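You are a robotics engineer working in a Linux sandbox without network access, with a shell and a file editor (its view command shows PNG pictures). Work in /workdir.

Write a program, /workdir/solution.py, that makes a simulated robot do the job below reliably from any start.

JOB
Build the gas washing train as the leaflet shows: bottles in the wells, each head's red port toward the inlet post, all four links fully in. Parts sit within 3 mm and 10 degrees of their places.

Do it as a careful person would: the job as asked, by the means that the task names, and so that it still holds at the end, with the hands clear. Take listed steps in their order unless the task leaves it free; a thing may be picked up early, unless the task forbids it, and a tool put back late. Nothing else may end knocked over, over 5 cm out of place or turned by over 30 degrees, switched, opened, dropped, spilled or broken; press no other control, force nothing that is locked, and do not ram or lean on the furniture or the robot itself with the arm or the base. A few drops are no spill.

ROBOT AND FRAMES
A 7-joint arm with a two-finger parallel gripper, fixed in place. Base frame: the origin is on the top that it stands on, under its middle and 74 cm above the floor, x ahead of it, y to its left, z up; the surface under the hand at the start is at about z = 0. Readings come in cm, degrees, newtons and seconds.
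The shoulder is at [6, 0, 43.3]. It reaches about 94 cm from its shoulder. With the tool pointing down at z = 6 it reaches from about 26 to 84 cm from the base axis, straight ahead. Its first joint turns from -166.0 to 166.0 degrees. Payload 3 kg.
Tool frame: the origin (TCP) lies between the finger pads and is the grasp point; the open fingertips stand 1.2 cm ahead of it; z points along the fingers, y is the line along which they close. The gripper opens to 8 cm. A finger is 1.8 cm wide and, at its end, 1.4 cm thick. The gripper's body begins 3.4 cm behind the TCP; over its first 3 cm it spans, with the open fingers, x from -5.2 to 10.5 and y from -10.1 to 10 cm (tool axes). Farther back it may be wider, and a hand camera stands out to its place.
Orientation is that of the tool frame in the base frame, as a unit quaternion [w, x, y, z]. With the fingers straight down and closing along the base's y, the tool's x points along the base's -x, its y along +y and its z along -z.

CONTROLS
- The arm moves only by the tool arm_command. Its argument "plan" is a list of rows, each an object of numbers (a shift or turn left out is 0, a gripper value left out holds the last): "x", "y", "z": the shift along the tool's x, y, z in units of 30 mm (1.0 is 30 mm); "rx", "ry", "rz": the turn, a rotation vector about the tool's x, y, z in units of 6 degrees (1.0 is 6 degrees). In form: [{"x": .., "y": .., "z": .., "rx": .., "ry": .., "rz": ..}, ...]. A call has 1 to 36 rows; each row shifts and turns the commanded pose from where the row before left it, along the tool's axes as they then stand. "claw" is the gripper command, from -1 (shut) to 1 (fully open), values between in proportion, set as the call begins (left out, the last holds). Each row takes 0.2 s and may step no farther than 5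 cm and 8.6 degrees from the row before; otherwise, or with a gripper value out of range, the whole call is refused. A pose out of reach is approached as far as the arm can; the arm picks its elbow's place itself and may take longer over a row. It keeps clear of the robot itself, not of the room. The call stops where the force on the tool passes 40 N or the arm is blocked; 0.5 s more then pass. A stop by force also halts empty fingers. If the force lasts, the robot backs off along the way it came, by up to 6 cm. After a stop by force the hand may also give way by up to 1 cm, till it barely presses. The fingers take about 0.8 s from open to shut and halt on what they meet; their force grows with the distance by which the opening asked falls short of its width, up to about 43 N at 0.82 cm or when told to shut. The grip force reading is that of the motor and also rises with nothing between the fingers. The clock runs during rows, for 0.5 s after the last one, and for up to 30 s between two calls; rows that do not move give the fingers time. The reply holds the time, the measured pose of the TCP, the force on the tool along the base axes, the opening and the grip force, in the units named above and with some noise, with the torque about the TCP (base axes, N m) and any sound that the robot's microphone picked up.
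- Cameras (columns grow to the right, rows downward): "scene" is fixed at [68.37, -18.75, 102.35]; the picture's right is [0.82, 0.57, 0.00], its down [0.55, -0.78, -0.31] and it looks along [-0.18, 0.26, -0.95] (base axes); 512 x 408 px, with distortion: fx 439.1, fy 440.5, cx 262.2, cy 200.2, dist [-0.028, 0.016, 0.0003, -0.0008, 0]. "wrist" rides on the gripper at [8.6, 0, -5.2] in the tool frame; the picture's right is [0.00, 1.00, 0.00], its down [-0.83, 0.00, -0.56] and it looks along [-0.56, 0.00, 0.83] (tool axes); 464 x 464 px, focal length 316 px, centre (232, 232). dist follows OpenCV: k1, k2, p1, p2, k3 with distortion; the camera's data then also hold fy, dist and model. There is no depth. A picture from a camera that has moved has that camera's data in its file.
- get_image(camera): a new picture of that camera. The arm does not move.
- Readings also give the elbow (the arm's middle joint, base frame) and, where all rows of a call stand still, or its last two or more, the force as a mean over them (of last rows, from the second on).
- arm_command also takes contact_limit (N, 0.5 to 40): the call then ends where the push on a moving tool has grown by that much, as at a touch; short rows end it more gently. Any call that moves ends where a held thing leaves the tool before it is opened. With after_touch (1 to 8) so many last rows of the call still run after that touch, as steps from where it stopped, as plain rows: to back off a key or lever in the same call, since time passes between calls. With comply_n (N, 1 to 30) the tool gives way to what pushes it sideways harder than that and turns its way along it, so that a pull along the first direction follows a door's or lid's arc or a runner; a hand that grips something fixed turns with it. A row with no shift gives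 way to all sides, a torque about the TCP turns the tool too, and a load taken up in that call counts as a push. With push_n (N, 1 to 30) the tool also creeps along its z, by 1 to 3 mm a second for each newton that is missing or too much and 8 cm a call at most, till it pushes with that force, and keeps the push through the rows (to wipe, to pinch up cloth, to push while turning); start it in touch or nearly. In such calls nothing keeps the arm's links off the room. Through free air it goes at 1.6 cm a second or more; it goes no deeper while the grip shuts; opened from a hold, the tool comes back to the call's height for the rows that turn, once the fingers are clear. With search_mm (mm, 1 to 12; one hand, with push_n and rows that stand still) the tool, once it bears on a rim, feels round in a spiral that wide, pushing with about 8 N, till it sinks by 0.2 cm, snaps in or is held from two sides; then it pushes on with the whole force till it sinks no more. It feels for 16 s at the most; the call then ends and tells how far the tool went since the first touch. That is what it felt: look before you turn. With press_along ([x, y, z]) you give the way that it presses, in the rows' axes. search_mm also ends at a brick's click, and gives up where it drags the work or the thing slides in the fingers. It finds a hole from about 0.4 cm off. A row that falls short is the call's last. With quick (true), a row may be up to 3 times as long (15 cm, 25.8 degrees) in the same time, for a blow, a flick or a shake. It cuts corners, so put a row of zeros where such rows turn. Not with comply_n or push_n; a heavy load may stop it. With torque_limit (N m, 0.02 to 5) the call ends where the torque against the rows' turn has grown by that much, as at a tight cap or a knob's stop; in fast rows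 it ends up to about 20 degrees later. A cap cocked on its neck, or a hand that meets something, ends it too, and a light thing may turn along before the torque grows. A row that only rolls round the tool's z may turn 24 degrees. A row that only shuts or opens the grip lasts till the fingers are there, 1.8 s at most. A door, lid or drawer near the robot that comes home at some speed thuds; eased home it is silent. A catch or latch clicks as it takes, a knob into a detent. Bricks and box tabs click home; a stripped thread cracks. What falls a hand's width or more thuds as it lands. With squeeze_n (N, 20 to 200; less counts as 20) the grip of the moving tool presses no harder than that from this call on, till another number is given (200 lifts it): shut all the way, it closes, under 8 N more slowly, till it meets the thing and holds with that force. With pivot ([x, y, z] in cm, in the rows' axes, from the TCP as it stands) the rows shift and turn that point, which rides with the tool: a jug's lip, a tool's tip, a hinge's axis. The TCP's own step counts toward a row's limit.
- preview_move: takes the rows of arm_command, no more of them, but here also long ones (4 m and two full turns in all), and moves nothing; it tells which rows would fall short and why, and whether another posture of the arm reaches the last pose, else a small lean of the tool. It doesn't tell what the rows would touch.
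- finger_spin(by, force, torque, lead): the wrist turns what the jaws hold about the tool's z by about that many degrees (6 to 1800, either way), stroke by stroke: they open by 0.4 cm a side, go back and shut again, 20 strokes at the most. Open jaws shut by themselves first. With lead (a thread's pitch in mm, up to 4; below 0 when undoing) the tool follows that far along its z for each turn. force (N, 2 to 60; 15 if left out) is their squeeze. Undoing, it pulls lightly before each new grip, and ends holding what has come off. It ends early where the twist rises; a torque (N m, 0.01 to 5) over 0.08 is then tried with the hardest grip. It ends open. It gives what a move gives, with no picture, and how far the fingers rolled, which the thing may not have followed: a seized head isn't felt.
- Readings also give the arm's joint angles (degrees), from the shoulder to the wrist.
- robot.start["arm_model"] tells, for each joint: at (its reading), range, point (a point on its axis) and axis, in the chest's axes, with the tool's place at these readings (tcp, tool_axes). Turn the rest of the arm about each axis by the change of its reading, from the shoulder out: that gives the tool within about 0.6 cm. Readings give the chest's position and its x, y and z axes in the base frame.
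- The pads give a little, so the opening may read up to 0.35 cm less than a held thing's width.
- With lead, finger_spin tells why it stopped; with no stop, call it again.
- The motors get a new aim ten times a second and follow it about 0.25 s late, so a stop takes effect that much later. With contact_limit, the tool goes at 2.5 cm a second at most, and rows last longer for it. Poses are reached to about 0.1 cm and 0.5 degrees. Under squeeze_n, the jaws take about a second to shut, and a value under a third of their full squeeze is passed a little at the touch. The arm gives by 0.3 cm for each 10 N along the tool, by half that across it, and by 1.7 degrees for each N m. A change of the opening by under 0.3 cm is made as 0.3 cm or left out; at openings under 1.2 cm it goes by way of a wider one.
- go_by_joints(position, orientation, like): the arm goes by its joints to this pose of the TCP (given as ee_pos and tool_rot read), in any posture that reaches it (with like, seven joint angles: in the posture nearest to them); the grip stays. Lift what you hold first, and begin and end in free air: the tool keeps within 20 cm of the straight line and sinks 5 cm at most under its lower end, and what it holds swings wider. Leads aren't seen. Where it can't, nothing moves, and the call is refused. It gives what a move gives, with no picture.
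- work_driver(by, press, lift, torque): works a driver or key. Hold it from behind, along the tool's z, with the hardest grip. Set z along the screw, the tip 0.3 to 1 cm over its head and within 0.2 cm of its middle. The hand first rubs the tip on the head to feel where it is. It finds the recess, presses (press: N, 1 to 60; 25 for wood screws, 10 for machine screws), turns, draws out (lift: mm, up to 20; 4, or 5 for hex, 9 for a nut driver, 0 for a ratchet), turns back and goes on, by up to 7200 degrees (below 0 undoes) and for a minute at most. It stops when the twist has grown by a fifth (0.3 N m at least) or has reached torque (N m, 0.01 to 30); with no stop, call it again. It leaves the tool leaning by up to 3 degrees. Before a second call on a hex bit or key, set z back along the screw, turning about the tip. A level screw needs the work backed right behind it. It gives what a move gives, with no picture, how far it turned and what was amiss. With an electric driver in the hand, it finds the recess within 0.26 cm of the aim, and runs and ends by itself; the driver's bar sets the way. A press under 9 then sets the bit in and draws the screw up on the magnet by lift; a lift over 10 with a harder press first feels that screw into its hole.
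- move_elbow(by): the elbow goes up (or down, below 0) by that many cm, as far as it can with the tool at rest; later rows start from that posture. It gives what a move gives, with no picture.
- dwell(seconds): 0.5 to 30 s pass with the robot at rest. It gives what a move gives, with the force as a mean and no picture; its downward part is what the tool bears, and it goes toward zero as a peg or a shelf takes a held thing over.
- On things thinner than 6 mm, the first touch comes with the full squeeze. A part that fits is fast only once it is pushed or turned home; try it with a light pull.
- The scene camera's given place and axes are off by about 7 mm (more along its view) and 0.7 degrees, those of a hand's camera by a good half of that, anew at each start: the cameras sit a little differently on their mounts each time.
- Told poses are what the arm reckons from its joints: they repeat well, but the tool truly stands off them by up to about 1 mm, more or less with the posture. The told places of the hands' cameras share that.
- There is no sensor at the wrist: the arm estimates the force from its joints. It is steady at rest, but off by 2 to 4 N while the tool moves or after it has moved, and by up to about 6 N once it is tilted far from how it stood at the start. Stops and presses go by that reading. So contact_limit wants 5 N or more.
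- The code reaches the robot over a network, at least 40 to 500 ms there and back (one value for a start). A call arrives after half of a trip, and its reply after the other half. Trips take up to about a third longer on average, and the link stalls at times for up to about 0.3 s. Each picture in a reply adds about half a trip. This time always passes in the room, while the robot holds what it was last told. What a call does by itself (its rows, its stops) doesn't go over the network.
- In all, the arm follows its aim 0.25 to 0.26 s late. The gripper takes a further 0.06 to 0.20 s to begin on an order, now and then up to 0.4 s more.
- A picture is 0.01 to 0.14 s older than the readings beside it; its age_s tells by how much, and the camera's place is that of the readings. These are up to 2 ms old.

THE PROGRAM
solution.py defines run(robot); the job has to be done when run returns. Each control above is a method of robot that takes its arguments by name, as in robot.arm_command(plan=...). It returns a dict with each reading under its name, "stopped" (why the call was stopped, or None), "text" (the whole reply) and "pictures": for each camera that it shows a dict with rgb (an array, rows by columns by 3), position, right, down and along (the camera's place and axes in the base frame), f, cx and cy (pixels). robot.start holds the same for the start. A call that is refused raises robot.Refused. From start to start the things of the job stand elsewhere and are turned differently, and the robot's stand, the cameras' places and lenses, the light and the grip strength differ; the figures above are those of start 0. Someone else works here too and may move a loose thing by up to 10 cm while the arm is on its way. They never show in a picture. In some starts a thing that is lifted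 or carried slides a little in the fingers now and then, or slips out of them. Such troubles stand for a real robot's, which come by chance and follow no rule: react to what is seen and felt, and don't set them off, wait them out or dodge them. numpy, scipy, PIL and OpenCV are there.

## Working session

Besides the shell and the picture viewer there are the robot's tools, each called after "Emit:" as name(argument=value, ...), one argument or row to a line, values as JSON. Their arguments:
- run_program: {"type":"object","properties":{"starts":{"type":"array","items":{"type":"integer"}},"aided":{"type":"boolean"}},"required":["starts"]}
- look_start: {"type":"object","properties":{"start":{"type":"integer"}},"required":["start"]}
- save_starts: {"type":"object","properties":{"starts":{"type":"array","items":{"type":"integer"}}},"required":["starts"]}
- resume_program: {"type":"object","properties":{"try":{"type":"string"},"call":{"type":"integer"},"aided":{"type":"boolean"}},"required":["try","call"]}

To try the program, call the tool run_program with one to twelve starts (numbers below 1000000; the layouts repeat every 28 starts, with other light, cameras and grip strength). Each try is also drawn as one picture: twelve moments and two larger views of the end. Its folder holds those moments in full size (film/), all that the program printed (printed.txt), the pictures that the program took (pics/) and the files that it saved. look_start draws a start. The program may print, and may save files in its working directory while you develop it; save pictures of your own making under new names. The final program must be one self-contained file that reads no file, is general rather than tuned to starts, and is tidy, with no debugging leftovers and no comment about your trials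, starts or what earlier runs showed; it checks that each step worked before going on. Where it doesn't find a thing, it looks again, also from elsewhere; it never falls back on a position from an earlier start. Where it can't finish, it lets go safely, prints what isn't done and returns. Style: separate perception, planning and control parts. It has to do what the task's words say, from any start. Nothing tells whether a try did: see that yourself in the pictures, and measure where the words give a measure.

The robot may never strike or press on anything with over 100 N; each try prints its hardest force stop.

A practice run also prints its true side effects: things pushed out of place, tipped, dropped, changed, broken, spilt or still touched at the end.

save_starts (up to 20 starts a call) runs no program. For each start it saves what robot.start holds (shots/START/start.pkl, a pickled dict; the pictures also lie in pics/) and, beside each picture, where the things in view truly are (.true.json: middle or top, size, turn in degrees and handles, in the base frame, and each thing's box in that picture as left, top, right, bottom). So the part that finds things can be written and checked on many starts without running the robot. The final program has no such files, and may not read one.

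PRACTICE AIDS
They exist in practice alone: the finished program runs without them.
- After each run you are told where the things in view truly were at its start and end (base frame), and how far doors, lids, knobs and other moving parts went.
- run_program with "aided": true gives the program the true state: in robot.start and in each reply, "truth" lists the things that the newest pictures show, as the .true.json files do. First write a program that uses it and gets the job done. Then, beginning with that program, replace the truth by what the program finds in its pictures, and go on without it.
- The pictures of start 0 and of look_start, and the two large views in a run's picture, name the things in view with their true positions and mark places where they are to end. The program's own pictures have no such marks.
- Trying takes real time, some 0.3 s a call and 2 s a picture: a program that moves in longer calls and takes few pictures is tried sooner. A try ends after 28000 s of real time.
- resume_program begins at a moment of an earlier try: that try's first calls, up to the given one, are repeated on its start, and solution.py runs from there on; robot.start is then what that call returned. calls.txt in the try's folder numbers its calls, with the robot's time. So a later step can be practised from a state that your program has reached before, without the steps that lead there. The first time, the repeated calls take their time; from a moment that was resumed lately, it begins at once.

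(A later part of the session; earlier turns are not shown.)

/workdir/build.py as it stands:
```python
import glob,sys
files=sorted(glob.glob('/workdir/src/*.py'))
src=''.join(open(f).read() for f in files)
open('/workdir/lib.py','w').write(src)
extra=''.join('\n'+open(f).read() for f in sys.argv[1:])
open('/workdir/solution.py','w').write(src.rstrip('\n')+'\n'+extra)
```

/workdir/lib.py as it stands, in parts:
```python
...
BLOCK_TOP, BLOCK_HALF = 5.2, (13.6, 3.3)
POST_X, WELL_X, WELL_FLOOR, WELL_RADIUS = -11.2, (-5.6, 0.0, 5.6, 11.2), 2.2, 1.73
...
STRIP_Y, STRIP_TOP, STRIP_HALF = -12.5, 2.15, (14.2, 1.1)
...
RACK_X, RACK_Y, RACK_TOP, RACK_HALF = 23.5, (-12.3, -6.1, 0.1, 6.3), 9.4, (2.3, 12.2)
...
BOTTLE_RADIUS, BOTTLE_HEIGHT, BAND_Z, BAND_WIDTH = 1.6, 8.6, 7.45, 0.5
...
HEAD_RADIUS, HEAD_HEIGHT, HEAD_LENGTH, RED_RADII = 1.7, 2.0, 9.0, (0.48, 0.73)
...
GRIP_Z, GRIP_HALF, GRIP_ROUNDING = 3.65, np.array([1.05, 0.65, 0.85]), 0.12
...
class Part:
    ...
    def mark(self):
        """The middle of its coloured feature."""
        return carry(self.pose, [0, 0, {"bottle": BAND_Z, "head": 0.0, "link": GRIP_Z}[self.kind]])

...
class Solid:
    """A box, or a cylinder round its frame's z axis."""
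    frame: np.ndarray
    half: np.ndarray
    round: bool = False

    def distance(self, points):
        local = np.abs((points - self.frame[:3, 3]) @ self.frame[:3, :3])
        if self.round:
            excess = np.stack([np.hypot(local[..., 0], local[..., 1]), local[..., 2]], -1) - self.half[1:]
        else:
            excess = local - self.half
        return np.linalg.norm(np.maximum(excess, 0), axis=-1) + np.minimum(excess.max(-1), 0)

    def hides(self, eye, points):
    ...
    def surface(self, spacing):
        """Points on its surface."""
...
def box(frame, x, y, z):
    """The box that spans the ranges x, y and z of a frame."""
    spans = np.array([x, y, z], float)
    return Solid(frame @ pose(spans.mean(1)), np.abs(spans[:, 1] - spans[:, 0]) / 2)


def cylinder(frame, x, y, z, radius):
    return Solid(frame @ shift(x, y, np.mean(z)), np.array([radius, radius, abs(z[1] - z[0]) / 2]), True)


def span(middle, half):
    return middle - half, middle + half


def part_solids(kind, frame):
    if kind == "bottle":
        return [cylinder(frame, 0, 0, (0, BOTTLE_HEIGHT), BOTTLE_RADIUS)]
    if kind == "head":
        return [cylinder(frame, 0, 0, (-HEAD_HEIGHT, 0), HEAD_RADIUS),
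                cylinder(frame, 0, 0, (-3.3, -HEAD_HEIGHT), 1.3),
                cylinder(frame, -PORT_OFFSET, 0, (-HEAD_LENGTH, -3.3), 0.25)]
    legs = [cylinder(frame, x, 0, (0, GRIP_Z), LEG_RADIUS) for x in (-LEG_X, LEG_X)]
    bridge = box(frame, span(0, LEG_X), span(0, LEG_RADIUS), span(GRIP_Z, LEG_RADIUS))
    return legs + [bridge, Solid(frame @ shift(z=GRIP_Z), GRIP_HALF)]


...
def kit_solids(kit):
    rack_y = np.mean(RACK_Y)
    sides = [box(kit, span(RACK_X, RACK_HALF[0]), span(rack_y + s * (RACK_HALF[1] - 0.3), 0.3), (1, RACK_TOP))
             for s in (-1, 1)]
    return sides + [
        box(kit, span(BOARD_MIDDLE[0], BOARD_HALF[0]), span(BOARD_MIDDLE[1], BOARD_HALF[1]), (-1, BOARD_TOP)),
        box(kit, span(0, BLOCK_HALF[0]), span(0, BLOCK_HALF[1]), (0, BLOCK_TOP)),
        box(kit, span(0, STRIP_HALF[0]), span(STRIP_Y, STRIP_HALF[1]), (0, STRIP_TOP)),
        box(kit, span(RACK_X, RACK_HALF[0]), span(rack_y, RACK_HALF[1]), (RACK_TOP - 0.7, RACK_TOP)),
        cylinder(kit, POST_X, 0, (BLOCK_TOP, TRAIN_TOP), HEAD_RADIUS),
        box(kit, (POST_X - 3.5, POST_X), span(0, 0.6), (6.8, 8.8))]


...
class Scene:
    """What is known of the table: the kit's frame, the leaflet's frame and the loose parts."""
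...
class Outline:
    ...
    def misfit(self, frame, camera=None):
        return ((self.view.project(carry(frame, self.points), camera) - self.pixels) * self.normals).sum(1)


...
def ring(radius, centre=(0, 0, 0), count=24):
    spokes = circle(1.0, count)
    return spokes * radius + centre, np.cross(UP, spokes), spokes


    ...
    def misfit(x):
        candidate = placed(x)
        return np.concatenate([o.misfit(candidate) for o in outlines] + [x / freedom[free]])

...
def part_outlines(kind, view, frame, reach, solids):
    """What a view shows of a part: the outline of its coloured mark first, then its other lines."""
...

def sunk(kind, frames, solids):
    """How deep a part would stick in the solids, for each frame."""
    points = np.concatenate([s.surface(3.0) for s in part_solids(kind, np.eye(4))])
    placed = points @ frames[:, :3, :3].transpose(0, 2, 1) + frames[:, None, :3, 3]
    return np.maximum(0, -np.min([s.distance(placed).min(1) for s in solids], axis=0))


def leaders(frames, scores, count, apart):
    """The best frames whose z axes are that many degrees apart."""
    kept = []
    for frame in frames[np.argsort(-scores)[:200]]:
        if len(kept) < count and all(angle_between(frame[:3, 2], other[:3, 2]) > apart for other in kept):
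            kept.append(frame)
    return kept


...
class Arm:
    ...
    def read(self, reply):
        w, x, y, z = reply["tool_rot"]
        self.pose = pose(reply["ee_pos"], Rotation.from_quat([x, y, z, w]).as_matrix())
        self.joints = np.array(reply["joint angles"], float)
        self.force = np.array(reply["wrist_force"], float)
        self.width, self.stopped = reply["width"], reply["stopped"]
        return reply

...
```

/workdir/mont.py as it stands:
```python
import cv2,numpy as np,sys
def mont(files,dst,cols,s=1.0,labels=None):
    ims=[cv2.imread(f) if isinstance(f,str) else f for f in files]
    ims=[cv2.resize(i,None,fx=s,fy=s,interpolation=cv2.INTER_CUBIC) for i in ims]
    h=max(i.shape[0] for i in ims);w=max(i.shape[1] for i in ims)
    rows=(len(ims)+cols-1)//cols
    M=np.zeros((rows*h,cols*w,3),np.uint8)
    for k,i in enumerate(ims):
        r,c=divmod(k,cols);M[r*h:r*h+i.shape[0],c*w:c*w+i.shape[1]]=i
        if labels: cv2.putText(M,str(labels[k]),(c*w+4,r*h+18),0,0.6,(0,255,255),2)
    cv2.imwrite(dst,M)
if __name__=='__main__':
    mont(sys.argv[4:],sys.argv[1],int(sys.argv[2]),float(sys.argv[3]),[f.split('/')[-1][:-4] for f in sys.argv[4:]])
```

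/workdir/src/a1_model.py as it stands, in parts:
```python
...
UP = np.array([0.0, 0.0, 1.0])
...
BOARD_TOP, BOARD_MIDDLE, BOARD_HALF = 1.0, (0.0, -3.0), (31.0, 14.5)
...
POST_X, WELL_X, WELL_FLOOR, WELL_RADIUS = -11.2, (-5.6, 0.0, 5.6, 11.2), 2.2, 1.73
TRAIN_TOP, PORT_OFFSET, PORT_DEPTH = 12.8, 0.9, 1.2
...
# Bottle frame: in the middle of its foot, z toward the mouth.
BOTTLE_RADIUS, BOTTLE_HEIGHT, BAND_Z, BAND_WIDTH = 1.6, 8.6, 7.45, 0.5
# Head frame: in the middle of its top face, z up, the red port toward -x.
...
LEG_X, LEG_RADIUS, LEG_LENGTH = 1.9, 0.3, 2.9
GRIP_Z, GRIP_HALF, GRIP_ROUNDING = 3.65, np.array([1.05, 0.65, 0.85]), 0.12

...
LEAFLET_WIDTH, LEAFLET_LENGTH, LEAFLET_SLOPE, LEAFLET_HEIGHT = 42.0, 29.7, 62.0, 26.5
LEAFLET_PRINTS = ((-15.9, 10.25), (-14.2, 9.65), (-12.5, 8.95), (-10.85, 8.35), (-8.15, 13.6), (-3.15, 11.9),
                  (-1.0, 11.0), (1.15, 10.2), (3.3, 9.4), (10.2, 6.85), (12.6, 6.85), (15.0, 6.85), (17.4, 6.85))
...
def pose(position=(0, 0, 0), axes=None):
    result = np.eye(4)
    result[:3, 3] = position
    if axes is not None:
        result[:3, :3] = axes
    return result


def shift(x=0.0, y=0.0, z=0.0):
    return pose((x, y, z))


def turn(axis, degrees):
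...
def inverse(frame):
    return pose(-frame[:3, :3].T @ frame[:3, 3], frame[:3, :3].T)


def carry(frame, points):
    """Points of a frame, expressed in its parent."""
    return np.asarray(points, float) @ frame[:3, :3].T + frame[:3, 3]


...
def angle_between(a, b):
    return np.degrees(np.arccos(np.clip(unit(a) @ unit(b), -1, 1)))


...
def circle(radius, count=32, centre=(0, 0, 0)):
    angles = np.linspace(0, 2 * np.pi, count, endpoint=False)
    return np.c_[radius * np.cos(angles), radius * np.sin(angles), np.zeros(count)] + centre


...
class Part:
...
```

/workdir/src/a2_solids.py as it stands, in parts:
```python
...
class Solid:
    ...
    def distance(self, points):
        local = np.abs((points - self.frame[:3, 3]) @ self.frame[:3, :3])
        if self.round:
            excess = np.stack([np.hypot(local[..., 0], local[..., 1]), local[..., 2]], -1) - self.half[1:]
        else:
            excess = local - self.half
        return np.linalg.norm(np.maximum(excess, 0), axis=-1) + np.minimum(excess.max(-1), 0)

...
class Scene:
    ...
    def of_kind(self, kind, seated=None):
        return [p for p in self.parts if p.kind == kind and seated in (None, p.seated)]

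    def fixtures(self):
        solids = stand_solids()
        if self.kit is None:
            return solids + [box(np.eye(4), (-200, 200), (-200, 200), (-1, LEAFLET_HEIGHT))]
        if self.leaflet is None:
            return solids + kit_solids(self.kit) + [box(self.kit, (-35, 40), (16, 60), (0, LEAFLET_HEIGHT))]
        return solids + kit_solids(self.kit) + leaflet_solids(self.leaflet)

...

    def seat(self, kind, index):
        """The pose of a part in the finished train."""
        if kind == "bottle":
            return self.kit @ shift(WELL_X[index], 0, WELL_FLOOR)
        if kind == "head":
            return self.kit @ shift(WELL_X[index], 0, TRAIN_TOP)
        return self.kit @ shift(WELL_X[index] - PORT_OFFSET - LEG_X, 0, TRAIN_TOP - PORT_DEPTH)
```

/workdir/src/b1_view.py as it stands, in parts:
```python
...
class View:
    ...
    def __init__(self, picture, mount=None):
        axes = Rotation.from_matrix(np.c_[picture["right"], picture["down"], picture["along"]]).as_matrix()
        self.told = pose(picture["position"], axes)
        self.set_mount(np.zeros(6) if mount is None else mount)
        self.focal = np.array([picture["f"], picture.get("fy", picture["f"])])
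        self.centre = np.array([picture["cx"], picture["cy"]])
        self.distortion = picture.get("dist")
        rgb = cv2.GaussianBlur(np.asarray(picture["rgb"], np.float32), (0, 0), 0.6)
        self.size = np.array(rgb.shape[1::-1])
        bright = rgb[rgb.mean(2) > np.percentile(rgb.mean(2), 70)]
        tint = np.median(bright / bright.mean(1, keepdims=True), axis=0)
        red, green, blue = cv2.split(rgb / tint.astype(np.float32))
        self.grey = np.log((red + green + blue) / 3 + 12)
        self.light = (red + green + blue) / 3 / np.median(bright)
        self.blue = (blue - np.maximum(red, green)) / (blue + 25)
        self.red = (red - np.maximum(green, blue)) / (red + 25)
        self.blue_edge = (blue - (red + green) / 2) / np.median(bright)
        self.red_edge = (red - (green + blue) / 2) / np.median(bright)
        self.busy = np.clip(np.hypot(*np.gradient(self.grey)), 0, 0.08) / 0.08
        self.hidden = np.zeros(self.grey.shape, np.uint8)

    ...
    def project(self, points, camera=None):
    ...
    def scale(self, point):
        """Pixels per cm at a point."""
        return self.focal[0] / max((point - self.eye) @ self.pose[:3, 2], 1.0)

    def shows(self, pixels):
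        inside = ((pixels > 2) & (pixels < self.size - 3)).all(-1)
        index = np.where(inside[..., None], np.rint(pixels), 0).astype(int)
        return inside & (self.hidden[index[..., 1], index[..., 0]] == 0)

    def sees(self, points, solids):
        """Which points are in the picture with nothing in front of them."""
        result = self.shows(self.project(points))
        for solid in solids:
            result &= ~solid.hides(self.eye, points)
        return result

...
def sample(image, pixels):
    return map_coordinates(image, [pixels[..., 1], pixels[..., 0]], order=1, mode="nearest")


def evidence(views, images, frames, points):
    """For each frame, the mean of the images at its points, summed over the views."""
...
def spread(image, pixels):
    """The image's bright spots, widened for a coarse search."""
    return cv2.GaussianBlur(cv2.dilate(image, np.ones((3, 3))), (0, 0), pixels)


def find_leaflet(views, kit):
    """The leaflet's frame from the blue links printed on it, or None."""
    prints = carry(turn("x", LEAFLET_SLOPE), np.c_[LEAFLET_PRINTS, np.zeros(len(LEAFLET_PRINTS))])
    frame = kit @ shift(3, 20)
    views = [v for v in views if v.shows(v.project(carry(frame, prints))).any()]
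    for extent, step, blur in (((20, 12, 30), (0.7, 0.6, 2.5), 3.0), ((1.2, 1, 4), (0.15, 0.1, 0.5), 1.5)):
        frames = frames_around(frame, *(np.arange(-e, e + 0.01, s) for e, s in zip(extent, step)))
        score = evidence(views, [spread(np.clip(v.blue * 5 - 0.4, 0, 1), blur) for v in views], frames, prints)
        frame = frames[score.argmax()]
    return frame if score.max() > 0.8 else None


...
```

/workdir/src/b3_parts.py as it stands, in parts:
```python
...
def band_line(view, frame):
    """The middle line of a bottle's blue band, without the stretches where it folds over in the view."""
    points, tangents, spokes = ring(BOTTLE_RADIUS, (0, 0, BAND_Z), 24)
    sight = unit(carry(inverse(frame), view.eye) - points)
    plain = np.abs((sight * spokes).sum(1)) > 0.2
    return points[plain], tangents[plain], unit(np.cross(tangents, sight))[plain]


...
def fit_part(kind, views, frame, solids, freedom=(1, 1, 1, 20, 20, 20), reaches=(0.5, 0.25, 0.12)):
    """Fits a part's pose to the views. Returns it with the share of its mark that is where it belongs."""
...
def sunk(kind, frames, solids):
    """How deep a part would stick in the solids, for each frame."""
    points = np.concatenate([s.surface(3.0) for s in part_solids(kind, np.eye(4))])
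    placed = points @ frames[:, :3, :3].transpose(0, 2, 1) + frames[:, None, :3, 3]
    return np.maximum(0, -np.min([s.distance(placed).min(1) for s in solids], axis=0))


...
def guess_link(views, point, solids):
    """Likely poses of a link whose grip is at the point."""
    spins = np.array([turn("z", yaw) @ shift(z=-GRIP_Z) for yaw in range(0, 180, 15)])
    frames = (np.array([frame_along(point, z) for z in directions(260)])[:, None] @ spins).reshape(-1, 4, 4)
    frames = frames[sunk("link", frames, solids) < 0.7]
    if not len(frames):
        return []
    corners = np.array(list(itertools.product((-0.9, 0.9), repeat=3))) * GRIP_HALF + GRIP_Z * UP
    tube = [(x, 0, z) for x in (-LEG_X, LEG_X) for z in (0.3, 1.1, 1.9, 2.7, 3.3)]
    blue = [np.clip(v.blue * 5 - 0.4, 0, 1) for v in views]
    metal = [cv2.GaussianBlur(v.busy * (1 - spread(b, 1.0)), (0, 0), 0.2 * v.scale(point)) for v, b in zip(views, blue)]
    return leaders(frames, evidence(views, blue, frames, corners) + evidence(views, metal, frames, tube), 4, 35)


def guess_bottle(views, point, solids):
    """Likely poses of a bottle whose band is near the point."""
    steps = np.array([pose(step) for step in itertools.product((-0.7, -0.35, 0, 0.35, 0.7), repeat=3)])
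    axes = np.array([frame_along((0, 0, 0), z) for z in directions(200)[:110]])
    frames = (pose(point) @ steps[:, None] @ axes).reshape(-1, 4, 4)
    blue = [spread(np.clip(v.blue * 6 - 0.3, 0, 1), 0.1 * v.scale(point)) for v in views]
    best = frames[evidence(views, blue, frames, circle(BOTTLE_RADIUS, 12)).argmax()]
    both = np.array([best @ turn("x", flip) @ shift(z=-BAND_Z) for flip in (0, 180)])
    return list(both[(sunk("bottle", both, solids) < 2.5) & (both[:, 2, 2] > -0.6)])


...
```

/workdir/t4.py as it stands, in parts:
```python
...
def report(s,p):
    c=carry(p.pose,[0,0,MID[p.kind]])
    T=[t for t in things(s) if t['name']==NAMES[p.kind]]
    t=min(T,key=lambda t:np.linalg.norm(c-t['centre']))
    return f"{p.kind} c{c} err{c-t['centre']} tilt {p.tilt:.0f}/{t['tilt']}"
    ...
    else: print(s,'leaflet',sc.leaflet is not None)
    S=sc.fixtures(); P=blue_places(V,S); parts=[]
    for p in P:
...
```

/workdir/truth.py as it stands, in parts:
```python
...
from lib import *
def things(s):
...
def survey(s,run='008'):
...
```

View /workdir/v/a.png

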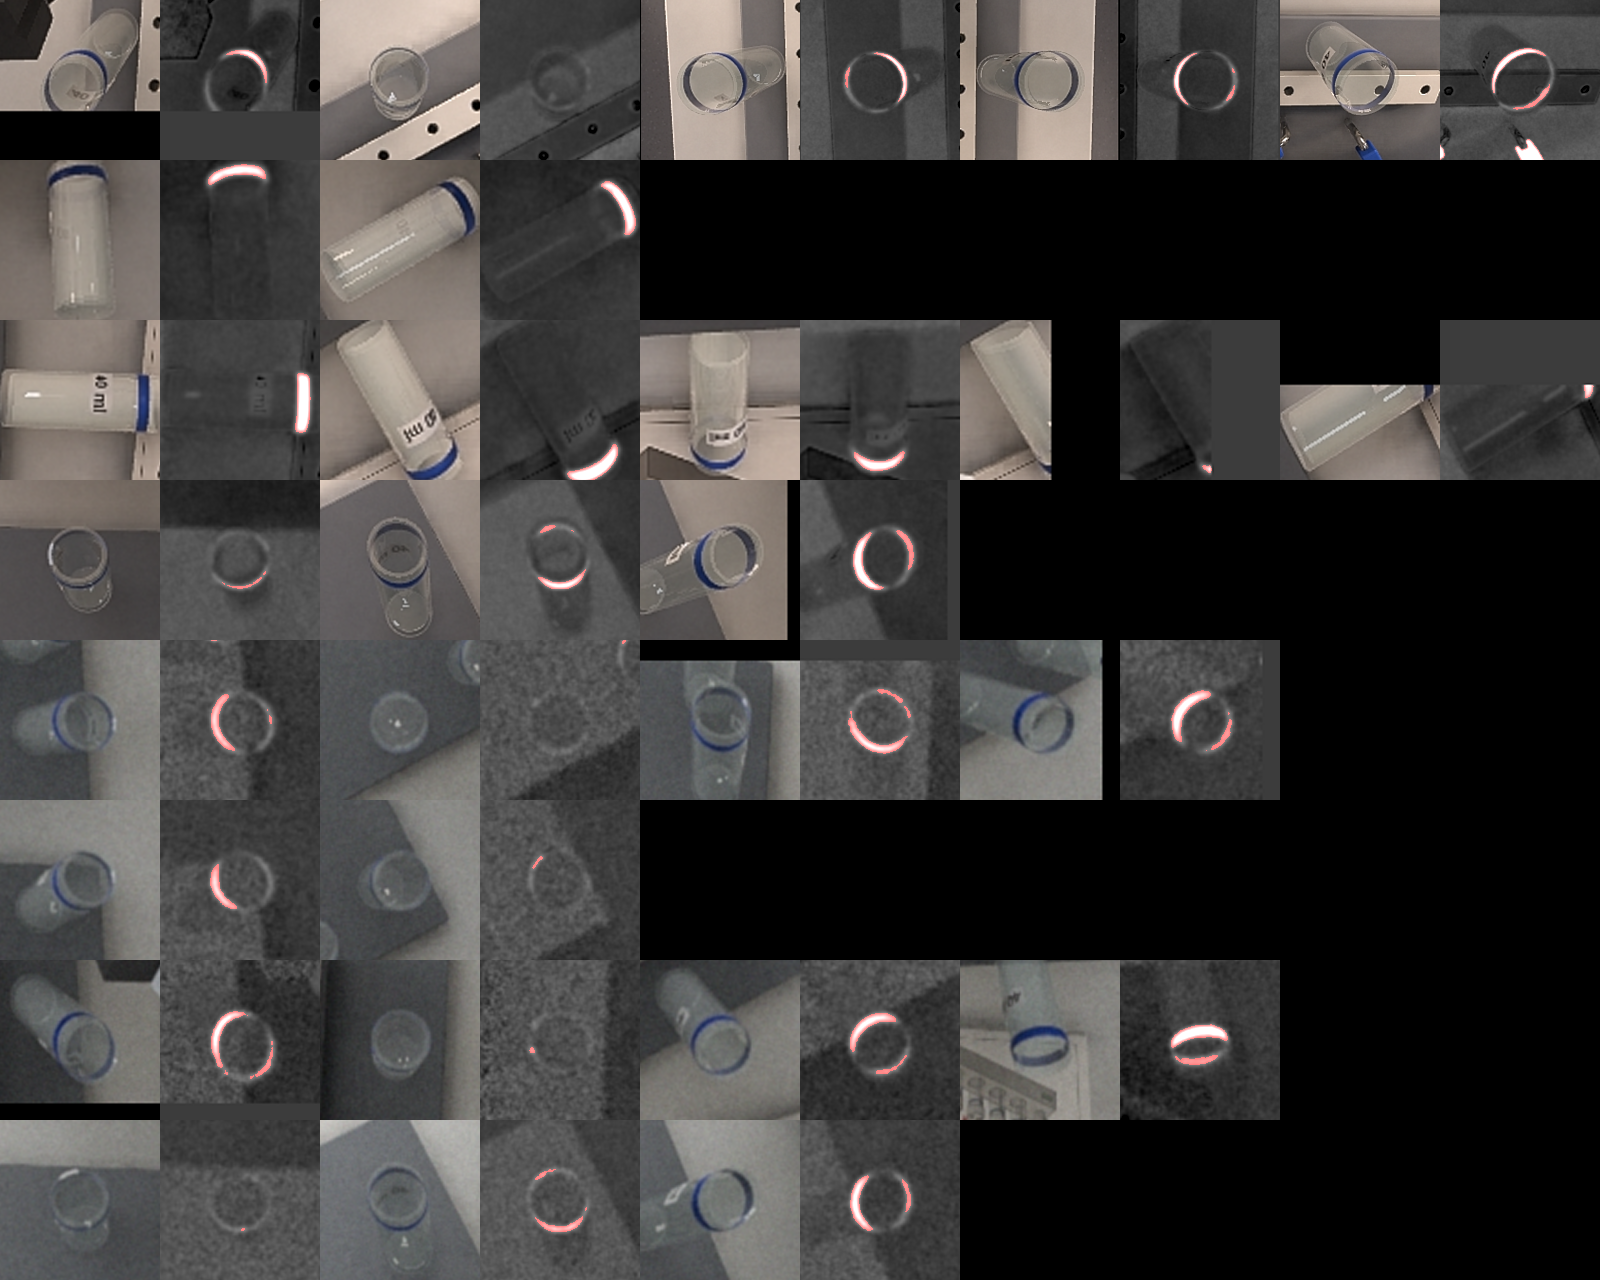

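```bash
cd /workdir && python3 - <<'E'
s=open('src/b3_parts.py').read()
i=s.index('def guess_bottle')
s=s[:i]+'''def guess_bottle(views, spot, solids):
    """Likely poses of a bottle, standing or lying, whose band shows as the spot."""
    guesses = []
    for level in (BOARD_TOP + BAND_Z, BOARD_TOP + BOTTLE_RADIUS + 0.8):
        point = spot.at_height(level)
        near = [v for v in views if v.sees(point, solids)]
        if not near or not 1.2 < spot.length * np.linalg.norm(point - spot.view.eye) < 5.5:
            continue
        if level > BAND_Z:
            centres = [spot.at_height(floor + BAND_Z) for floor in (0, BOARD_TOP, WELL_FLOOR)]
            steps, axes = np.arange(-1.8, 1.81, 0.2), [np.eye(4)]
        else:
            centres = [spot.at_height(z + 0.8) - 0.8 * UP for z in BOTTLE_RADIUS + np.arange(0, 2.6, 0.5)]
            steps = np.arange(-1.2, 1.21, 0.3)
            axes = [turn("z", yaw) @ turn("y", lean) for yaw in range(0, 180, 15) for lean in (72, 90, 108)]
        places = np.array([pose(centre + (x, y, 0)) for centre in centres for x in steps for y in steps])
        frames = (places[:, None] @ np.array(axes)).reshape(-1, 4, 4)
        bands = [spread(v.blue_mask - cv2.morphologyEx(v.blue_mask, cv2.MORPH_OPEN, disc(0.45 * v.scale(point))), 1.0)
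                 for v in near]
        best = frames[evidence(near, bands, frames, circle(BOTTLE_RADIUS, 14)).argmax()]
        guesses += [best @ turn("x", flip) @ shift(z=-BAND_Z) for flip in ((0,) if level > BAND_Z else (0, 180))]
    return guesses


def disc(radius):
    return cv2.getStructuringElement(cv2.MORPH_ELLIPSE, (2 * int(np.ceil(radius)) + 1,) * 2)


@dataclass
class Spot:
    """A blue patch in a view; its length and thickness are angles in radians."""
    view: View
    ray: np.ndarray
    length: float
    thickness: float

    def at_height(self, z):
        return self.view.eye + np.multiply.outer((z - self.view.eye[2]) / min(self.ray[2], -0.05), self.ray)

    def belongs_to(self, part):
        miss = np.linalg.norm(np.cross(part.mark - self.view.eye, self.ray))
        return miss < {"link": 1.2, "bottle": 2.0, "head": 0.0}[part.kind]

    def is_print(self, leaflet):
        sheet = inverse(leaflet @ turn("x", LEAFLET_SLOPE))
        eye, ray = carry(sheet, self.view.eye), sheet[:3, :3] @ self.ray
        depth = -eye[2] / min(ray[2], -0.01)
        x, y, _ = eye + depth * ray
        known = np.linalg.norm(np.subtract(LEAFLET_PRINTS, (x, y)), axis=1).min() < 1.3
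        return abs(x) < LEAFLET_WIDTH / 2 and 0 < y < LEAFLET_LENGTH and (known or self.length * depth < 2.1)


def blue_spots(view):
    """The blue patches in a view."""
    mask = ((view.blue_mask > 0.25) & (view.hidden == 0)).astype(np.uint8)
    inside, spots = cv2.distanceTransform(mask, cv2.DIST_L2, 3), []
    count, labels, boxes, _ = cv2.connectedComponentsWithStats(mask)
    for label in range(1, count):
        if boxes[label, cv2.CC_STAT_AREA] >= 14:
            pixels = np.argwhere(labels == label)[:, ::-1]
            middle, sides, _ = cv2.minAreaRect(pixels.astype(np.float32))
            sizes = np.array([max(sides), 2 * inside[pixels[:, 1], pixels[:, 0]].max() - 1]) / view.focal[0]
            spots.append(Spot(view, view.ray(middle), *sizes))
    return spots


def locate_grip(views, spot, solids):
    """Where along a spot's ray the other views show a link's grip as well, or None."""
    points = spot.at_height(np.arange(0.5, TRAIN_TOP + 5, 0.15))
    ranges = np.linalg.norm(points - spot.view.eye, axis=1)
    fitting = (np.abs(spot.thickness * ranges - 1.6) < 0.9) & (np.min([s.distance(points) for s in solids], 0) > 0.35)
    points, score = points[fitting], np.zeros(fitting.sum())
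    for view in views if len(points) else ():
        if angle_between(view.eye - points[0], -spot.ray) > 7:
            blue = cv2.GaussianBlur(view.blue_mask, (0, 0), 0.45 * view.scale(points[0]))
            score += (sample(blue, view.project(points)) - 0.3) * view.sees(points, solids)
    return points[score.argmax()] if len(points) and score.max() > 0.2 else None


def identify(views, spot, solids):
    """The link or bottle that best explains a blue spot, or None."""
    grip = locate_grip(views, spot, solids) if spot.thickness > 0.3 * spot.length else None
    for kind in ("link", "bottle"):
        if kind == "bottle":
            guesses = guess_bottle(views, spot, solids)
        else:
            guesses = [] if grip is None else guess_link([v for v in views if v.sees(grip, solids)], grip, solids)
        best, best_score = None, 0.65
        for guess in guesses:
            if sunk(kind, guess[None], solids)[0] < 3:
                frame, (mark, lines) = fit_part(kind, views, guess, solids)
                score = mark + 0.5 * lines - 0.5 * max(0, sunk(kind, frame[None], solids)[0] - 0.3)
                if score > best_score and spot.belongs_to(Part(kind, frame)):
                    best, best_score = Part(kind, frame), score
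                    best.dbg = (score, mark, lines, sum(v.sees(best.mark, solids) for v in views))
        if best is not None:
            return best
    return None


def find_blue_parts(views, scene):
    """The links and bottles that the views show besides the scene's parts, and the spots left unexplained."""
    spots = [s for v in views for s in blue_spots(v) if scene.leaflet is None or not s.is_print(scene.leaflet)]
    solids, found, unexplained = scene.screens(), [], []
    for spot in sorted(spots, key=lambda s: -s.length * s.thickness):
        if not any(spot.belongs_to(part) for part in scene.parts + found):
            part = identify(views, spot, solids)
            if part is None or any(np.linalg.norm(part.mark - other.mark) < 1.2 for other in scene.parts + found):
                unexplained.append(spot)
            else:
                found.append(part)
    return found, [s for s in unexplained if not any(s.belongs_to(part) for part in found)]
'''
s=s.replace('''    blue = [np.clip(v.blue * 5 - 0.4, 0, 1) for v in views]
''','''    blue = [v.blue_mask for v in views]
''')
s=s.replace('''    """The middle line of a bottle's blue band, without the stretches where it folds over in the view."""''','''    """The middle line of a bottle's blue band: its near side, and its far side as seen through the mouth."""''')
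s=s.replace('''    plain = np.abs((sight * spokes).sum(1)) > 0.2
''','''    facing = (sight * spokes).sum(1)
    plain = (facing > 0.22) | ((facing < -0.3) & (sight[:, 2] > 0.6))
''').replace('ring(BOTTLE_RADIUS, (0, 0, BAND_Z), 24)','ring(BOTTLE_RADIUS, (0, 0, BAND_Z), 36)')
open('src/b3_parts.py','w').write(s)
s=open('src/b1_view.py').read()
s=s.replace("        self.blue = (blue - np.maximum(red, green)) / (blue + 25)\n","        self.blue_mask = np.clip(6 * (blue - np.maximum(red, green)) / (blue + 25) - 0.4, 0, 1)\n")
s=s.replace("np.clip(v.blue * 5 - 0.4, 0, 1)","v.blue_mask")
open('src/b1_view.py','w').write(s)
s=open('src/a1_model.py').read()
s=s.replace("1.6, 8.6, 7.45, 0.5","1.6, 8.6, 7.62, 0.55").replace("= 3.65, np.array","= 3.6, np.array")
open('src/a1_model.py','w').write(s)
s=open('src/a2_solids.py').read()
s=s.replace('''    def seat(self''','''    def screens(self):
        """The solids that can hide a part from the camera."""
        return self.solids(without=self.of_kind("bottle") + self.of_kind("link"))

    def seat(self''')
open('src/a2_solids.py','w').write(s)
s=open('t4.py').read()
i=s.index("    S=sc.fixtures()")
s=s[:i]+'''    parts,un=find_blue_parts(V,sc)
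    for q in parts: print('  ',report(s,q),np.array(q.dbg))
    print(len(parts),'unexpl',len(un),round(time.time()-t0,1)); pickle.dump((sc.leaflet,parts),open(f'runs/008_start{s}/parts.pkl','wb'))
'''
open('t4.py','w').write(s)
E
python3 build.py; python3 t4.py 1 13
```

```text
1 leaflet [-0.07 -0.06 -0.01] -0.1 0.5
   link c[54.66  4.99  3.25] err[ 0.06 -0.11 -0.05] tilt 1/0 [1.23 0.86 0.75 6.  ]
   link c[46.13  5.77  3.29] err[ 0.03 -0.13 -0.01] tilt 1/0 [1.24 0.9  0.68 8.  ]
   link c[87.4  14.4   0.81] err[ 0.1  -0.1  -0.09] tilt 92/90 [1.15 0.85 0.61 3.  ]
   link c[32.5  20.85  3.27] err[-0.1  -0.05 -0.03] tilt 2/0 [1.28 0.87 0.81 5.  ]
   bottle c[50.01 -1.95  5.36] err[ 0.01 -0.05  0.06] tilt 1/0 [1.16 0.96 0.39 6.  ]
   bottle c[53.78 29.29  2.28] err[ 0.08 -0.01 -0.02] tilt 80/80 [1.33 0.93 0.79 4.  ]
   bottle c[27.91  5.15  5.4 ] err[ 0.11 -0.05  0.1 ] tilt 1/0 [1.19 0.89 0.61 3.  ]
   bottle c[18.   19.99  1.55] err[-0.1  -0.01 -0.05] tilt 90/90 [1.27 0.88 0.78 2.  ]
8 unexpl 1 3.3
13 leaflet True
   link c[63.09  0.52  3.21] err[ 0.09  0.02 -0.09] tilt 1/0 [1.2  0.88 0.65 8.  ]
   link c[55.13  1.1   3.21] err[ 0.13  0.1  -0.09] tilt 1/0 [1.17 0.92 0.5  7.  ]
   link c[72.03 -0.34  3.27] err[ 0.03 -0.04 -0.03] tilt 3/0 [1.07 0.9  0.33 4.  ]
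   link c[84.5 14.6  2.1] err[0.1 0.  0.4] tilt 106/90 [1.13 0.91 0.54 2.  ]
   bottle c[48.43 16.9   5.34] err[0.13 0.   0.04] tilt 0/0 [1.26 0.93 0.67 5.  ]
   bottle c[33.01 16.62  5.3 ] err[0.21 0.02 0.  ] tilt 1/0 [1.24 0.93 0.61 4.  ]
   bottle c[27.95  0.23  5.24] err[ 0.15  0.03 -0.06] tilt 1/0 [1.18 0.9  0.56 3.  ]
   bottle c[26.83 15.7   5.32] err[ 0.13 -0.1   0.02] tilt 2/0 [0.81 0.81 0.   2.  ]
8 unexpl 1 3.2
```

```bash
cd /workdir && (python3 t4.py 6 7 9 11 > o1.txt & python3 t4.py 17 20 23 24 > o2.txt; wait); cat o1.txt o2.txt | awk '/leaflet|unexpl/ {print; next} {sub(/c\[[^]]*\]/,""); print}'
```

```text
6 leaflet [-0.34 -0.07  0.  ] -0.5 0.6
   link  err[-0.1  -0.05 -0.04] tilt 1/0 [1.21 0.83 0.76 7.  ]
   link  err[-0.02 -0.18 -0.  ] tilt 3/0 [1.06 0.81 0.5  7.  ]
   link  err[-0.16 -0.14 -0.01] tilt 1/0 [1.06 0.88 0.36 8.  ]
   link  err[-0.08  0.01 -0.02] tilt 1/0 [1.2  0.89 0.62 7.  ]
   bottle  err[ 0.02 -0.11  0.09] tilt 1/0 [1.28 0.93 0.69 5.  ]
   bottle  err[-0.03  0.04 -0.07] tilt 90/90 [1.19 0.85 0.67 3.  ]
   bottle  err[ 0.1  -0.16  0.22] tilt 2/0 [1.2  0.87 0.67 3.  ]
   bottle  err[-0.03 -0.05  0.12] tilt 1/0 [1.17 0.84 0.67 3.  ]
8 unexpl 0 3.6
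7 leaflet [-0.26  0.07  0.  ] -0.5 0.7
   link  err[0.02 0.15 0.04] tilt 0/0 [1.14 0.91 0.46 5.  ]
   bottle  err[13.06 -8.06 -1.68] tilt 88/0 [0.76 0.65 0.21 7.  ]
   link  err[-0.02  0.04 -0.01] tilt 102/101 [1.19 0.85 0.68 3.  ]
   bottle  err[0.01 0.1  0.04] tilt 0/0 [1.19 0.92 0.53 4.  ]
   link  err[-0.03  0.11 -0.01] tilt 3/0 [1.18 0.83 0.69 3.  ]
   bottle  err[-4.77  4.61  0.26] tilt 92/90 [0.87 0.74 0.27 2.  ]
   bottle  err[-0.06 -0.08  0.15] tilt 1/0 [1.21 0.92 0.58 4.  ]
   bottle  err[-0.05  0.01  0.08] tilt 1/0 [1.14 0.89 0.5  3.  ]
8 unexpl 1 4.0
9 leaflet [-0.23 -0.    0.05] -0.5 0.5
   link  err[0.17 0.03 0.03] tilt 3/0 [1.01 0.91 0.19 6.  ]
   link  err[ 0.13 -0.07  0.08] tilt 1/0 [1.18 0.93 0.5  7.  ]
   link  err[ 0.18 -0.09 -0.17] tilt 89/92 [1.02 0.74 0.55 5.  ]
   link  err[ 0.11 -0.03 -0.05] tilt 88/90 [1.1  0.84 0.53 4.  ]
   bottle  err[ 0.15 -0.    0.12] tilt 1/0 [1.16 0.91 0.5  7.  ]
   bottle  err[ 0.01 -0.01  0.12] tilt 1/0 [0.93 0.93 0.   4.  ]
   bottle  err[0.15 0.   0.15] tilt 1/0 [1.27 0.92 0.7  5.  ]
   bottle  err[0.11 0.03 0.13] tilt 0/0 [1.26 0.92 0.67 3.  ]
8 unexpl 3 4.8
11 leaflet True
   link  err[-0.06 -0.04 -0.02] tilt 90/90 [1.23 0.88 0.72 6.  ]
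   link  err[-0.02  0.08  0.14] tilt 2/0 [1.18 0.79 0.78 5.  ]
   link  err[-0.04 -0.08 -0.03] tilt 1/0 [1.29 0.91 0.75 7.  ]
   link  err[-0.08 -0.07  2.72] tilt 180/0 [0.88 0.86 0.04 6.  ]
   bottle  err[-0.01  0.03  0.03] tilt 69/69 [1.28 0.92 0.72 4.  ]
   bottle  err[-0.06 -0.08  0.11] tilt 0/0 [1.28 0.89 0.78 7.  ]
   bottle  err[-0.06  0.04  0.01] tilt 77/78 [1.24 0.92 0.63 4.  ]
   bottle  err[-0.   -0.01  0.16] tilt 1/0 [1.23 0.92 0.61 3.  ]
8 unexpl 0 4.3
17 leaflet True
   link  err[-0.13 -0.02 -0.05] tilt 93/90 [1.05 0.89 0.33 6.  ]
   link  err[-0.07  0.01 -0.1 ] tilt 1/0 [1.03 0.9  0.25 7.  ]
   link  err[-0.2   0.   -0.11] tilt 0/0 [1.19 0.9  0.57 8.  ]
   link  err[-0.01 -0.05 -0.05] tilt 91/90 [1.   0.83 0.35 2.  ]
   bottle  err[-0.13  0.03 -0.02] tilt 1/0 [0.94 0.94 0.   4.  ]
   bottle  err[-0.07  0.02 -0.01] tilt 1/0 [1.22 0.91 0.62 3.  ]
   bottle  err[-0.28 -0.02 -0.35] tilt 88/90 [0.94 0.85 0.38 2.  ]
   bottle  err[-0.06  0.03 -0.04] tilt 1/0 [1.21 0.88 0.67 3.  ]
8 unexpl 0 3.5
20 leaflet [-0.03  0.15  0.04] 0.5 0.6
   link  err[-0.43  0.13  2.72] tilt 165/0 [0.77 0.71 0.11 5.  ]
   link  err[-0.03 -0.02  0.05] tilt 2/0 [1.12 0.83 0.58 7.  ]
   link  err[-0.06  0.05  0.02] tilt 88/90 [1.19 0.83 0.71 3.  ]
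   bottle  err[ 0.09 -0.01  0.07] tilt 2/0 [1.27 0.88 0.77 6.  ]
   bottle  err[0.01 0.03 0.11] tilt 1/0 [1.27 0.95 0.63 6.  ]
   link  err[-0.07  0.   -0.08] tilt 101/102 [1.03 0.73 0.58 4.  ]
   bottle  err[0.01 0.02 0.01] tilt 1/0 [1.08 0.88 0.4  6.  ]
   bottle  err[0.03 0.07 0.07] tilt 1/0 [1.21 0.88 0.67 3.  ]
8 unexpl 2 5.5
23 leaflet [-0.12 -0.04 -0.02] -0.5 0.6
   link  err[ 0.05 -0.07 -0.08] tilt 2/0 [1.21 0.92 0.59 7.  ]
   link  err[-0.44 -0.06  2.64] tilt 160/0 [0.72 0.68 0.09 7.  ]
   link  err[ 0.05 -0.13 -0.07] tilt 0/0 [1.21 0.84 0.75 8.  ]
   link  err[ 0.09 -0.08  0.01] tilt 77/74 [1.25 0.9  0.7  6.  ]
   bottle  err[ 0.11 -0.1   0.06] tilt 1/0 [1.15 0.89 0.53 3.  ]
   bottle  err[-0.07 -0.11 -0.15] tilt 93/90 [1.16 0.88 0.62 2.  ]
   bottle  err[ 0.05 -0.14 -0.02] tilt 1/0 [0.92 0.92 0.   3.  ]
   bottle  err[ 0.04 -0.13 -0.04] tilt 0/0 [1.14 0.83 0.61 3.  ]
8 unexpl 0 3.1
24 leaflet [-0.07  0.16 -0.02] -0.6 0.3
   link  err[-0.08 -0.09  2.67] tilt 177/0 [0.86 0.81 0.1  7.  ]
   link  err[ 0.11 -0.03 -0.05] tilt 1/0 [1.24 0.91 0.65 7.  ]
   link  err[ 0.11  0.11 -0.03] tilt 1/0 [1.22 0.9  0.65 6.  ]
   link  err[ 0.19  0.04 -0.04] tilt 88/90 [1.15 0.85 0.61 4.  ]
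   bottle  err[0.12 0.01 0.03] tilt 1/0 [1.28 0.92 0.71 7.  ]
   bottle  err[-0.03  0.09 -0.12] tilt 87/89 [1.11 0.91 0.42 5.  ]
   bottle  err[ 0.08  0.03 -0.02] tilt 0/0 [1.25 0.91 0.67 3.  ]
   bottle  err[ 0.14 -0.05  0.1 ] tilt 1/0 [0.88 0.88 0.   2.  ]
8 unexpl 1 3.8
```

```bash
cd /workdir && python3 - <<'E'
s=open('src/a2_solids.py').read()
s=s.replace('''    round: bool = False
''','''    round: bool = False
    holed: bool = False
''')
s=s.replace('''def span(middle''','''def holed(solid):
    """Marks a solid as one that upright parts can stand in."""
    solid.holed = True
    return solid


def span(middle''')
s=s.replace("return [cylinder(frame, 0, 0, (-HEAD_HEIGHT, 0), HEAD_RADIUS),","return [holed(cylinder(frame, 0, 0, (-HEAD_HEIGHT, 0), HEAD_RADIUS)),")
s=s.replace("return [cylinder(frame, 0, 0, (0, BOTTLE_HEIGHT), BOTTLE_RADIUS)]","return [holed(cylinder(frame, 0, 0, (0, BOTTLE_HEIGHT), BOTTLE_RADIUS))]")
for a in ["box(kit, span(0, BLOCK_HALF[0]), span(0, BLOCK_HALF[1]), (0, BLOCK_TOP))","box(kit, span(0, STRIP_HALF[0]), span(STRIP_Y, STRIP_HALF[1]), (0, STRIP_TOP))","box(kit, span(RACK_X, RACK_HALF[0]), span(rack_y, RACK_HALF[1]), (RACK_TOP - 0.7, RACK_TOP))","cylinder(kit, POST_X, 0, (BLOCK_TOP, TRAIN_TOP), HEAD_RADIUS)"]:
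    assert a in s; s=s.replace(a,f"holed({a})")
open('src/a2_solids.py','w').write(s)
s=open('src/b3_parts.py').read()
i=s.index('def sunk'); j=s.index('def leaders')
s=s[:i]+'''def unrest(kind, frames, solids):
    """How far a part would stick in the solids or float above them, for each frame."""
    points = np.concatenate([s.surface(2.2) for s in part_solids(kind, np.eye(4))])
    placed = points @ frames[:, :3, :3].transpose(0, 2, 1) + frames[:, None, :3, 3]
    upright = frames[:, 2, 2] > 0.95
    gaps = [s.distance(placed).min(1) for s in solids]
    return np.abs(np.min([np.where(upright & s.holed, np.maximum(g, 0), g) for s, g in zip(solids, gaps)], axis=0))


'''+s[j:]
s=s.replace('sunk(','unrest(')
s=s.replace('''    frames = frames[unrest("link", frames, solids) < 0.7]''','''    frames = frames[unrest("link", frames, [s for s in solids if s.distance(point) < 6]) < 0.7]''')
s=s.replace('''    points, score = points[fitting]''','''    fitting &= np.min([s.distance(points) for s in solids], 0) < 5
    points, score = points[fitting]''')
open('src/b3_parts.py','w').write(s)
E
python3 build.py; (python3 t4.py 7 11 1 > o1.txt & python3 t4.py 20 23 24 > o2.txt; wait); cat o1.txt o2.txt | awk '/leaflet|unexpl/ {print; next} {sub(/c\[[^]]*\]/,""); print}' | grep -v -E 'err\[ ?-?0\.[01][0-9]? +-?0\.[01]?[0-9]? +-?0\.[01]?[0-9]? *\]'
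cat > t3.py <<'E'
from truth import *
import lib
from scipy.optimize import least_squares
data=[]
for s in (1,11,23,7,24):
    k,V=survey(s); lf,parts=pickle.load(open(f'runs/008_start{s}/parts.pkl','rb')); sc=Scene(); sc.kit=k; sc.leaflet=lf
    data+=[(V,p,sc.screens()) for p in parts if p.kind=='link']
for it in range(3):
    A=[];b=[]
    for V,p,S in data:
        p.pose,_=fit_part('link',V,p.pose,S,reaches=(.12,))
        for v in V:
            if v.scale(p.mark)<11: continue
            o=part_outlines('link',v,p.pose,.12,S)[0]
            if len(o.points)==0: continue
            r=o.misfit(p.pose); sg=np.sign(o.points-GRIP_Z*UP)*(np.abs(o.points-GRIP_Z*UP)>(lib.GRIP_HALF-.12)*.9)
            J=np.array([((v.project(carry(p.pose,o.points+.01*sg*e))-v.project(carry(p.pose,o.points)))*o.normals).sum(1)/.01 for e in np.eye(3)]).T
            J=np.c_[J,np.full(len(r),v.scale(p.mark))-J.sum(1)]
            A.append(J); b.append(r)
    A=np.concatenate(A); b=np.concatenate(b)
    x=least_squares(lambda x:A@x+b,np.zeros(4),loss='cauchy',f_scale=.4).x
    lib.GRIP_HALF+=x[:3]; lib.GRIP_ROUNDING+=x[3]
    print(lib.GRIP_HALF,lib.GRIP_ROUNDING,np.median(np.abs(b)))
print([round(p.mark[2],2) for V,p,S in data])
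E
python3 t3.py
```

```text
7 leaflet [-0.26  0.07  0.  ] -0.5 0.7
   bottle  err[13.06 -8.06 -1.68] tilt 88/0 [0.76 0.65 0.21 7.  ]
   bottle  err[-4.77  4.61  0.26] tilt 92/90 [0.87 0.74 0.27 2.  ]
8 unexpl 1 3.3
11 leaflet True
   bottle  err[-0.   -0.01  0.16] tilt 1/0 [1.23 0.92 0.61 3.  ]
8 unexpl 0 3.9
1 leaflet [-0.07 -0.06 -0.01] -0.1 0.5
8 unexpl 1 2.8
20 leaflet [-0.03  0.15  0.04] 0.5 0.6
8 unexpl 2 4.6
23 leaflet [-0.12 -0.04 -0.02] -0.5 0.6
8 unexpl 0 2.7
24 leaflet [-0.07  0.16 -0.02] -0.6 0.2
8 unexpl 1 2.9
[1.06 0.63 0.87] 0.13791031518042512 0.29773736000062306
[1.06 0.63 0.88] 0.14340354167225342 0.2544448375701991
[1.06 0.63 0.88] 0.14341273848957928 0.24380956590176828
[np.float64(4.6), np.float64(4.62), np.float64(0.77), np.float64(4.61), np.float64(1.68), np.float64(4.61), np.float64(4.66), np.float64(4.54), np.float64(4.57), np.float64(4.6), np.float64(4.58), np.float64(1.62), np.float64(4.66), np.float64(0.74), np.float64(4.65), np.float64(4.61), np.float64(4.59), np.float64(4.61), np.float64(0.91)]
```

```bash
cd /workdir && sed -i 's/np.array(\[1.05, 0.65, 0.85\]), 0.12/np.array([1.06, 0.64, 0.89]), 0.16/' src/a1_model.py && python3 build.py && cat > draw.py <<'E'
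from truth import *
from mont import mont
def crops(V,parts,points=None,n=6,size=220,cm=12):
    ims=[]
    for i,p in enumerate(parts):
        c=carry(p.pose,[0,0,{'link':2.25,'bottle':4.3,'head':-1}[p.kind]]) if points is None else points[i]
        row=[]
        for v in V:
            if v.shows(v.project(c)) and len(row)<n:
                q=v.project(c); z=size/(cm*v.scale(c)); M=np.array([[z,0,size/2-z*q[0]],[0,z,size/2-z*q[1]]])
                im=cv2.warpAffine(v.rgb[...,::-1].copy(),M,(size,size),flags=cv2.INTER_CUBIC)
                for o in part_outlines(p.kind,v,p.pose,.2,[]):
                    for x in o.pixels: cv2.circle(im,tuple(np.rint(x*z+M[:,2]).astype(int)),1,(0,0,255),-1)
                    for x in v.project(carry(p.pose,o.points)): cv2.circle(im,tuple(np.rint(x*z+M[:,2]).astype(int)),1,(0,255,0),-1)
                row.append(im)
        ims+=row+[np.zeros((size,size,3),np.uint8)]*(n-len(row))
    mont(ims,'v/a.png',n,1.0,None)
E
python3 - <<'E'
from draw import *
k,V=survey(7); lf,parts=pickle.load(open(f'runs/008_start7/parts.pkl','rb'))
for t in things(7):
    if 'link' in t['name'] or t['tilt']: print(t['name'],t['centre'],t['tilt'],t['yaw'])
crops(V,[parts[1],parts[5]],size=260)
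E
```

```text
tube link [35.2, -9.9, 3.3] 0 -70.0
tube link [43.1, -36.2, 3.3] 0 -87.0
gas washing bottle [15.5, -17.0, 1.6] 90 44.0
tube link [49.5, -47.8, 3.3] 0 -152.0
tube link [30.1, -37.6, 1.1] 101 144.0
```

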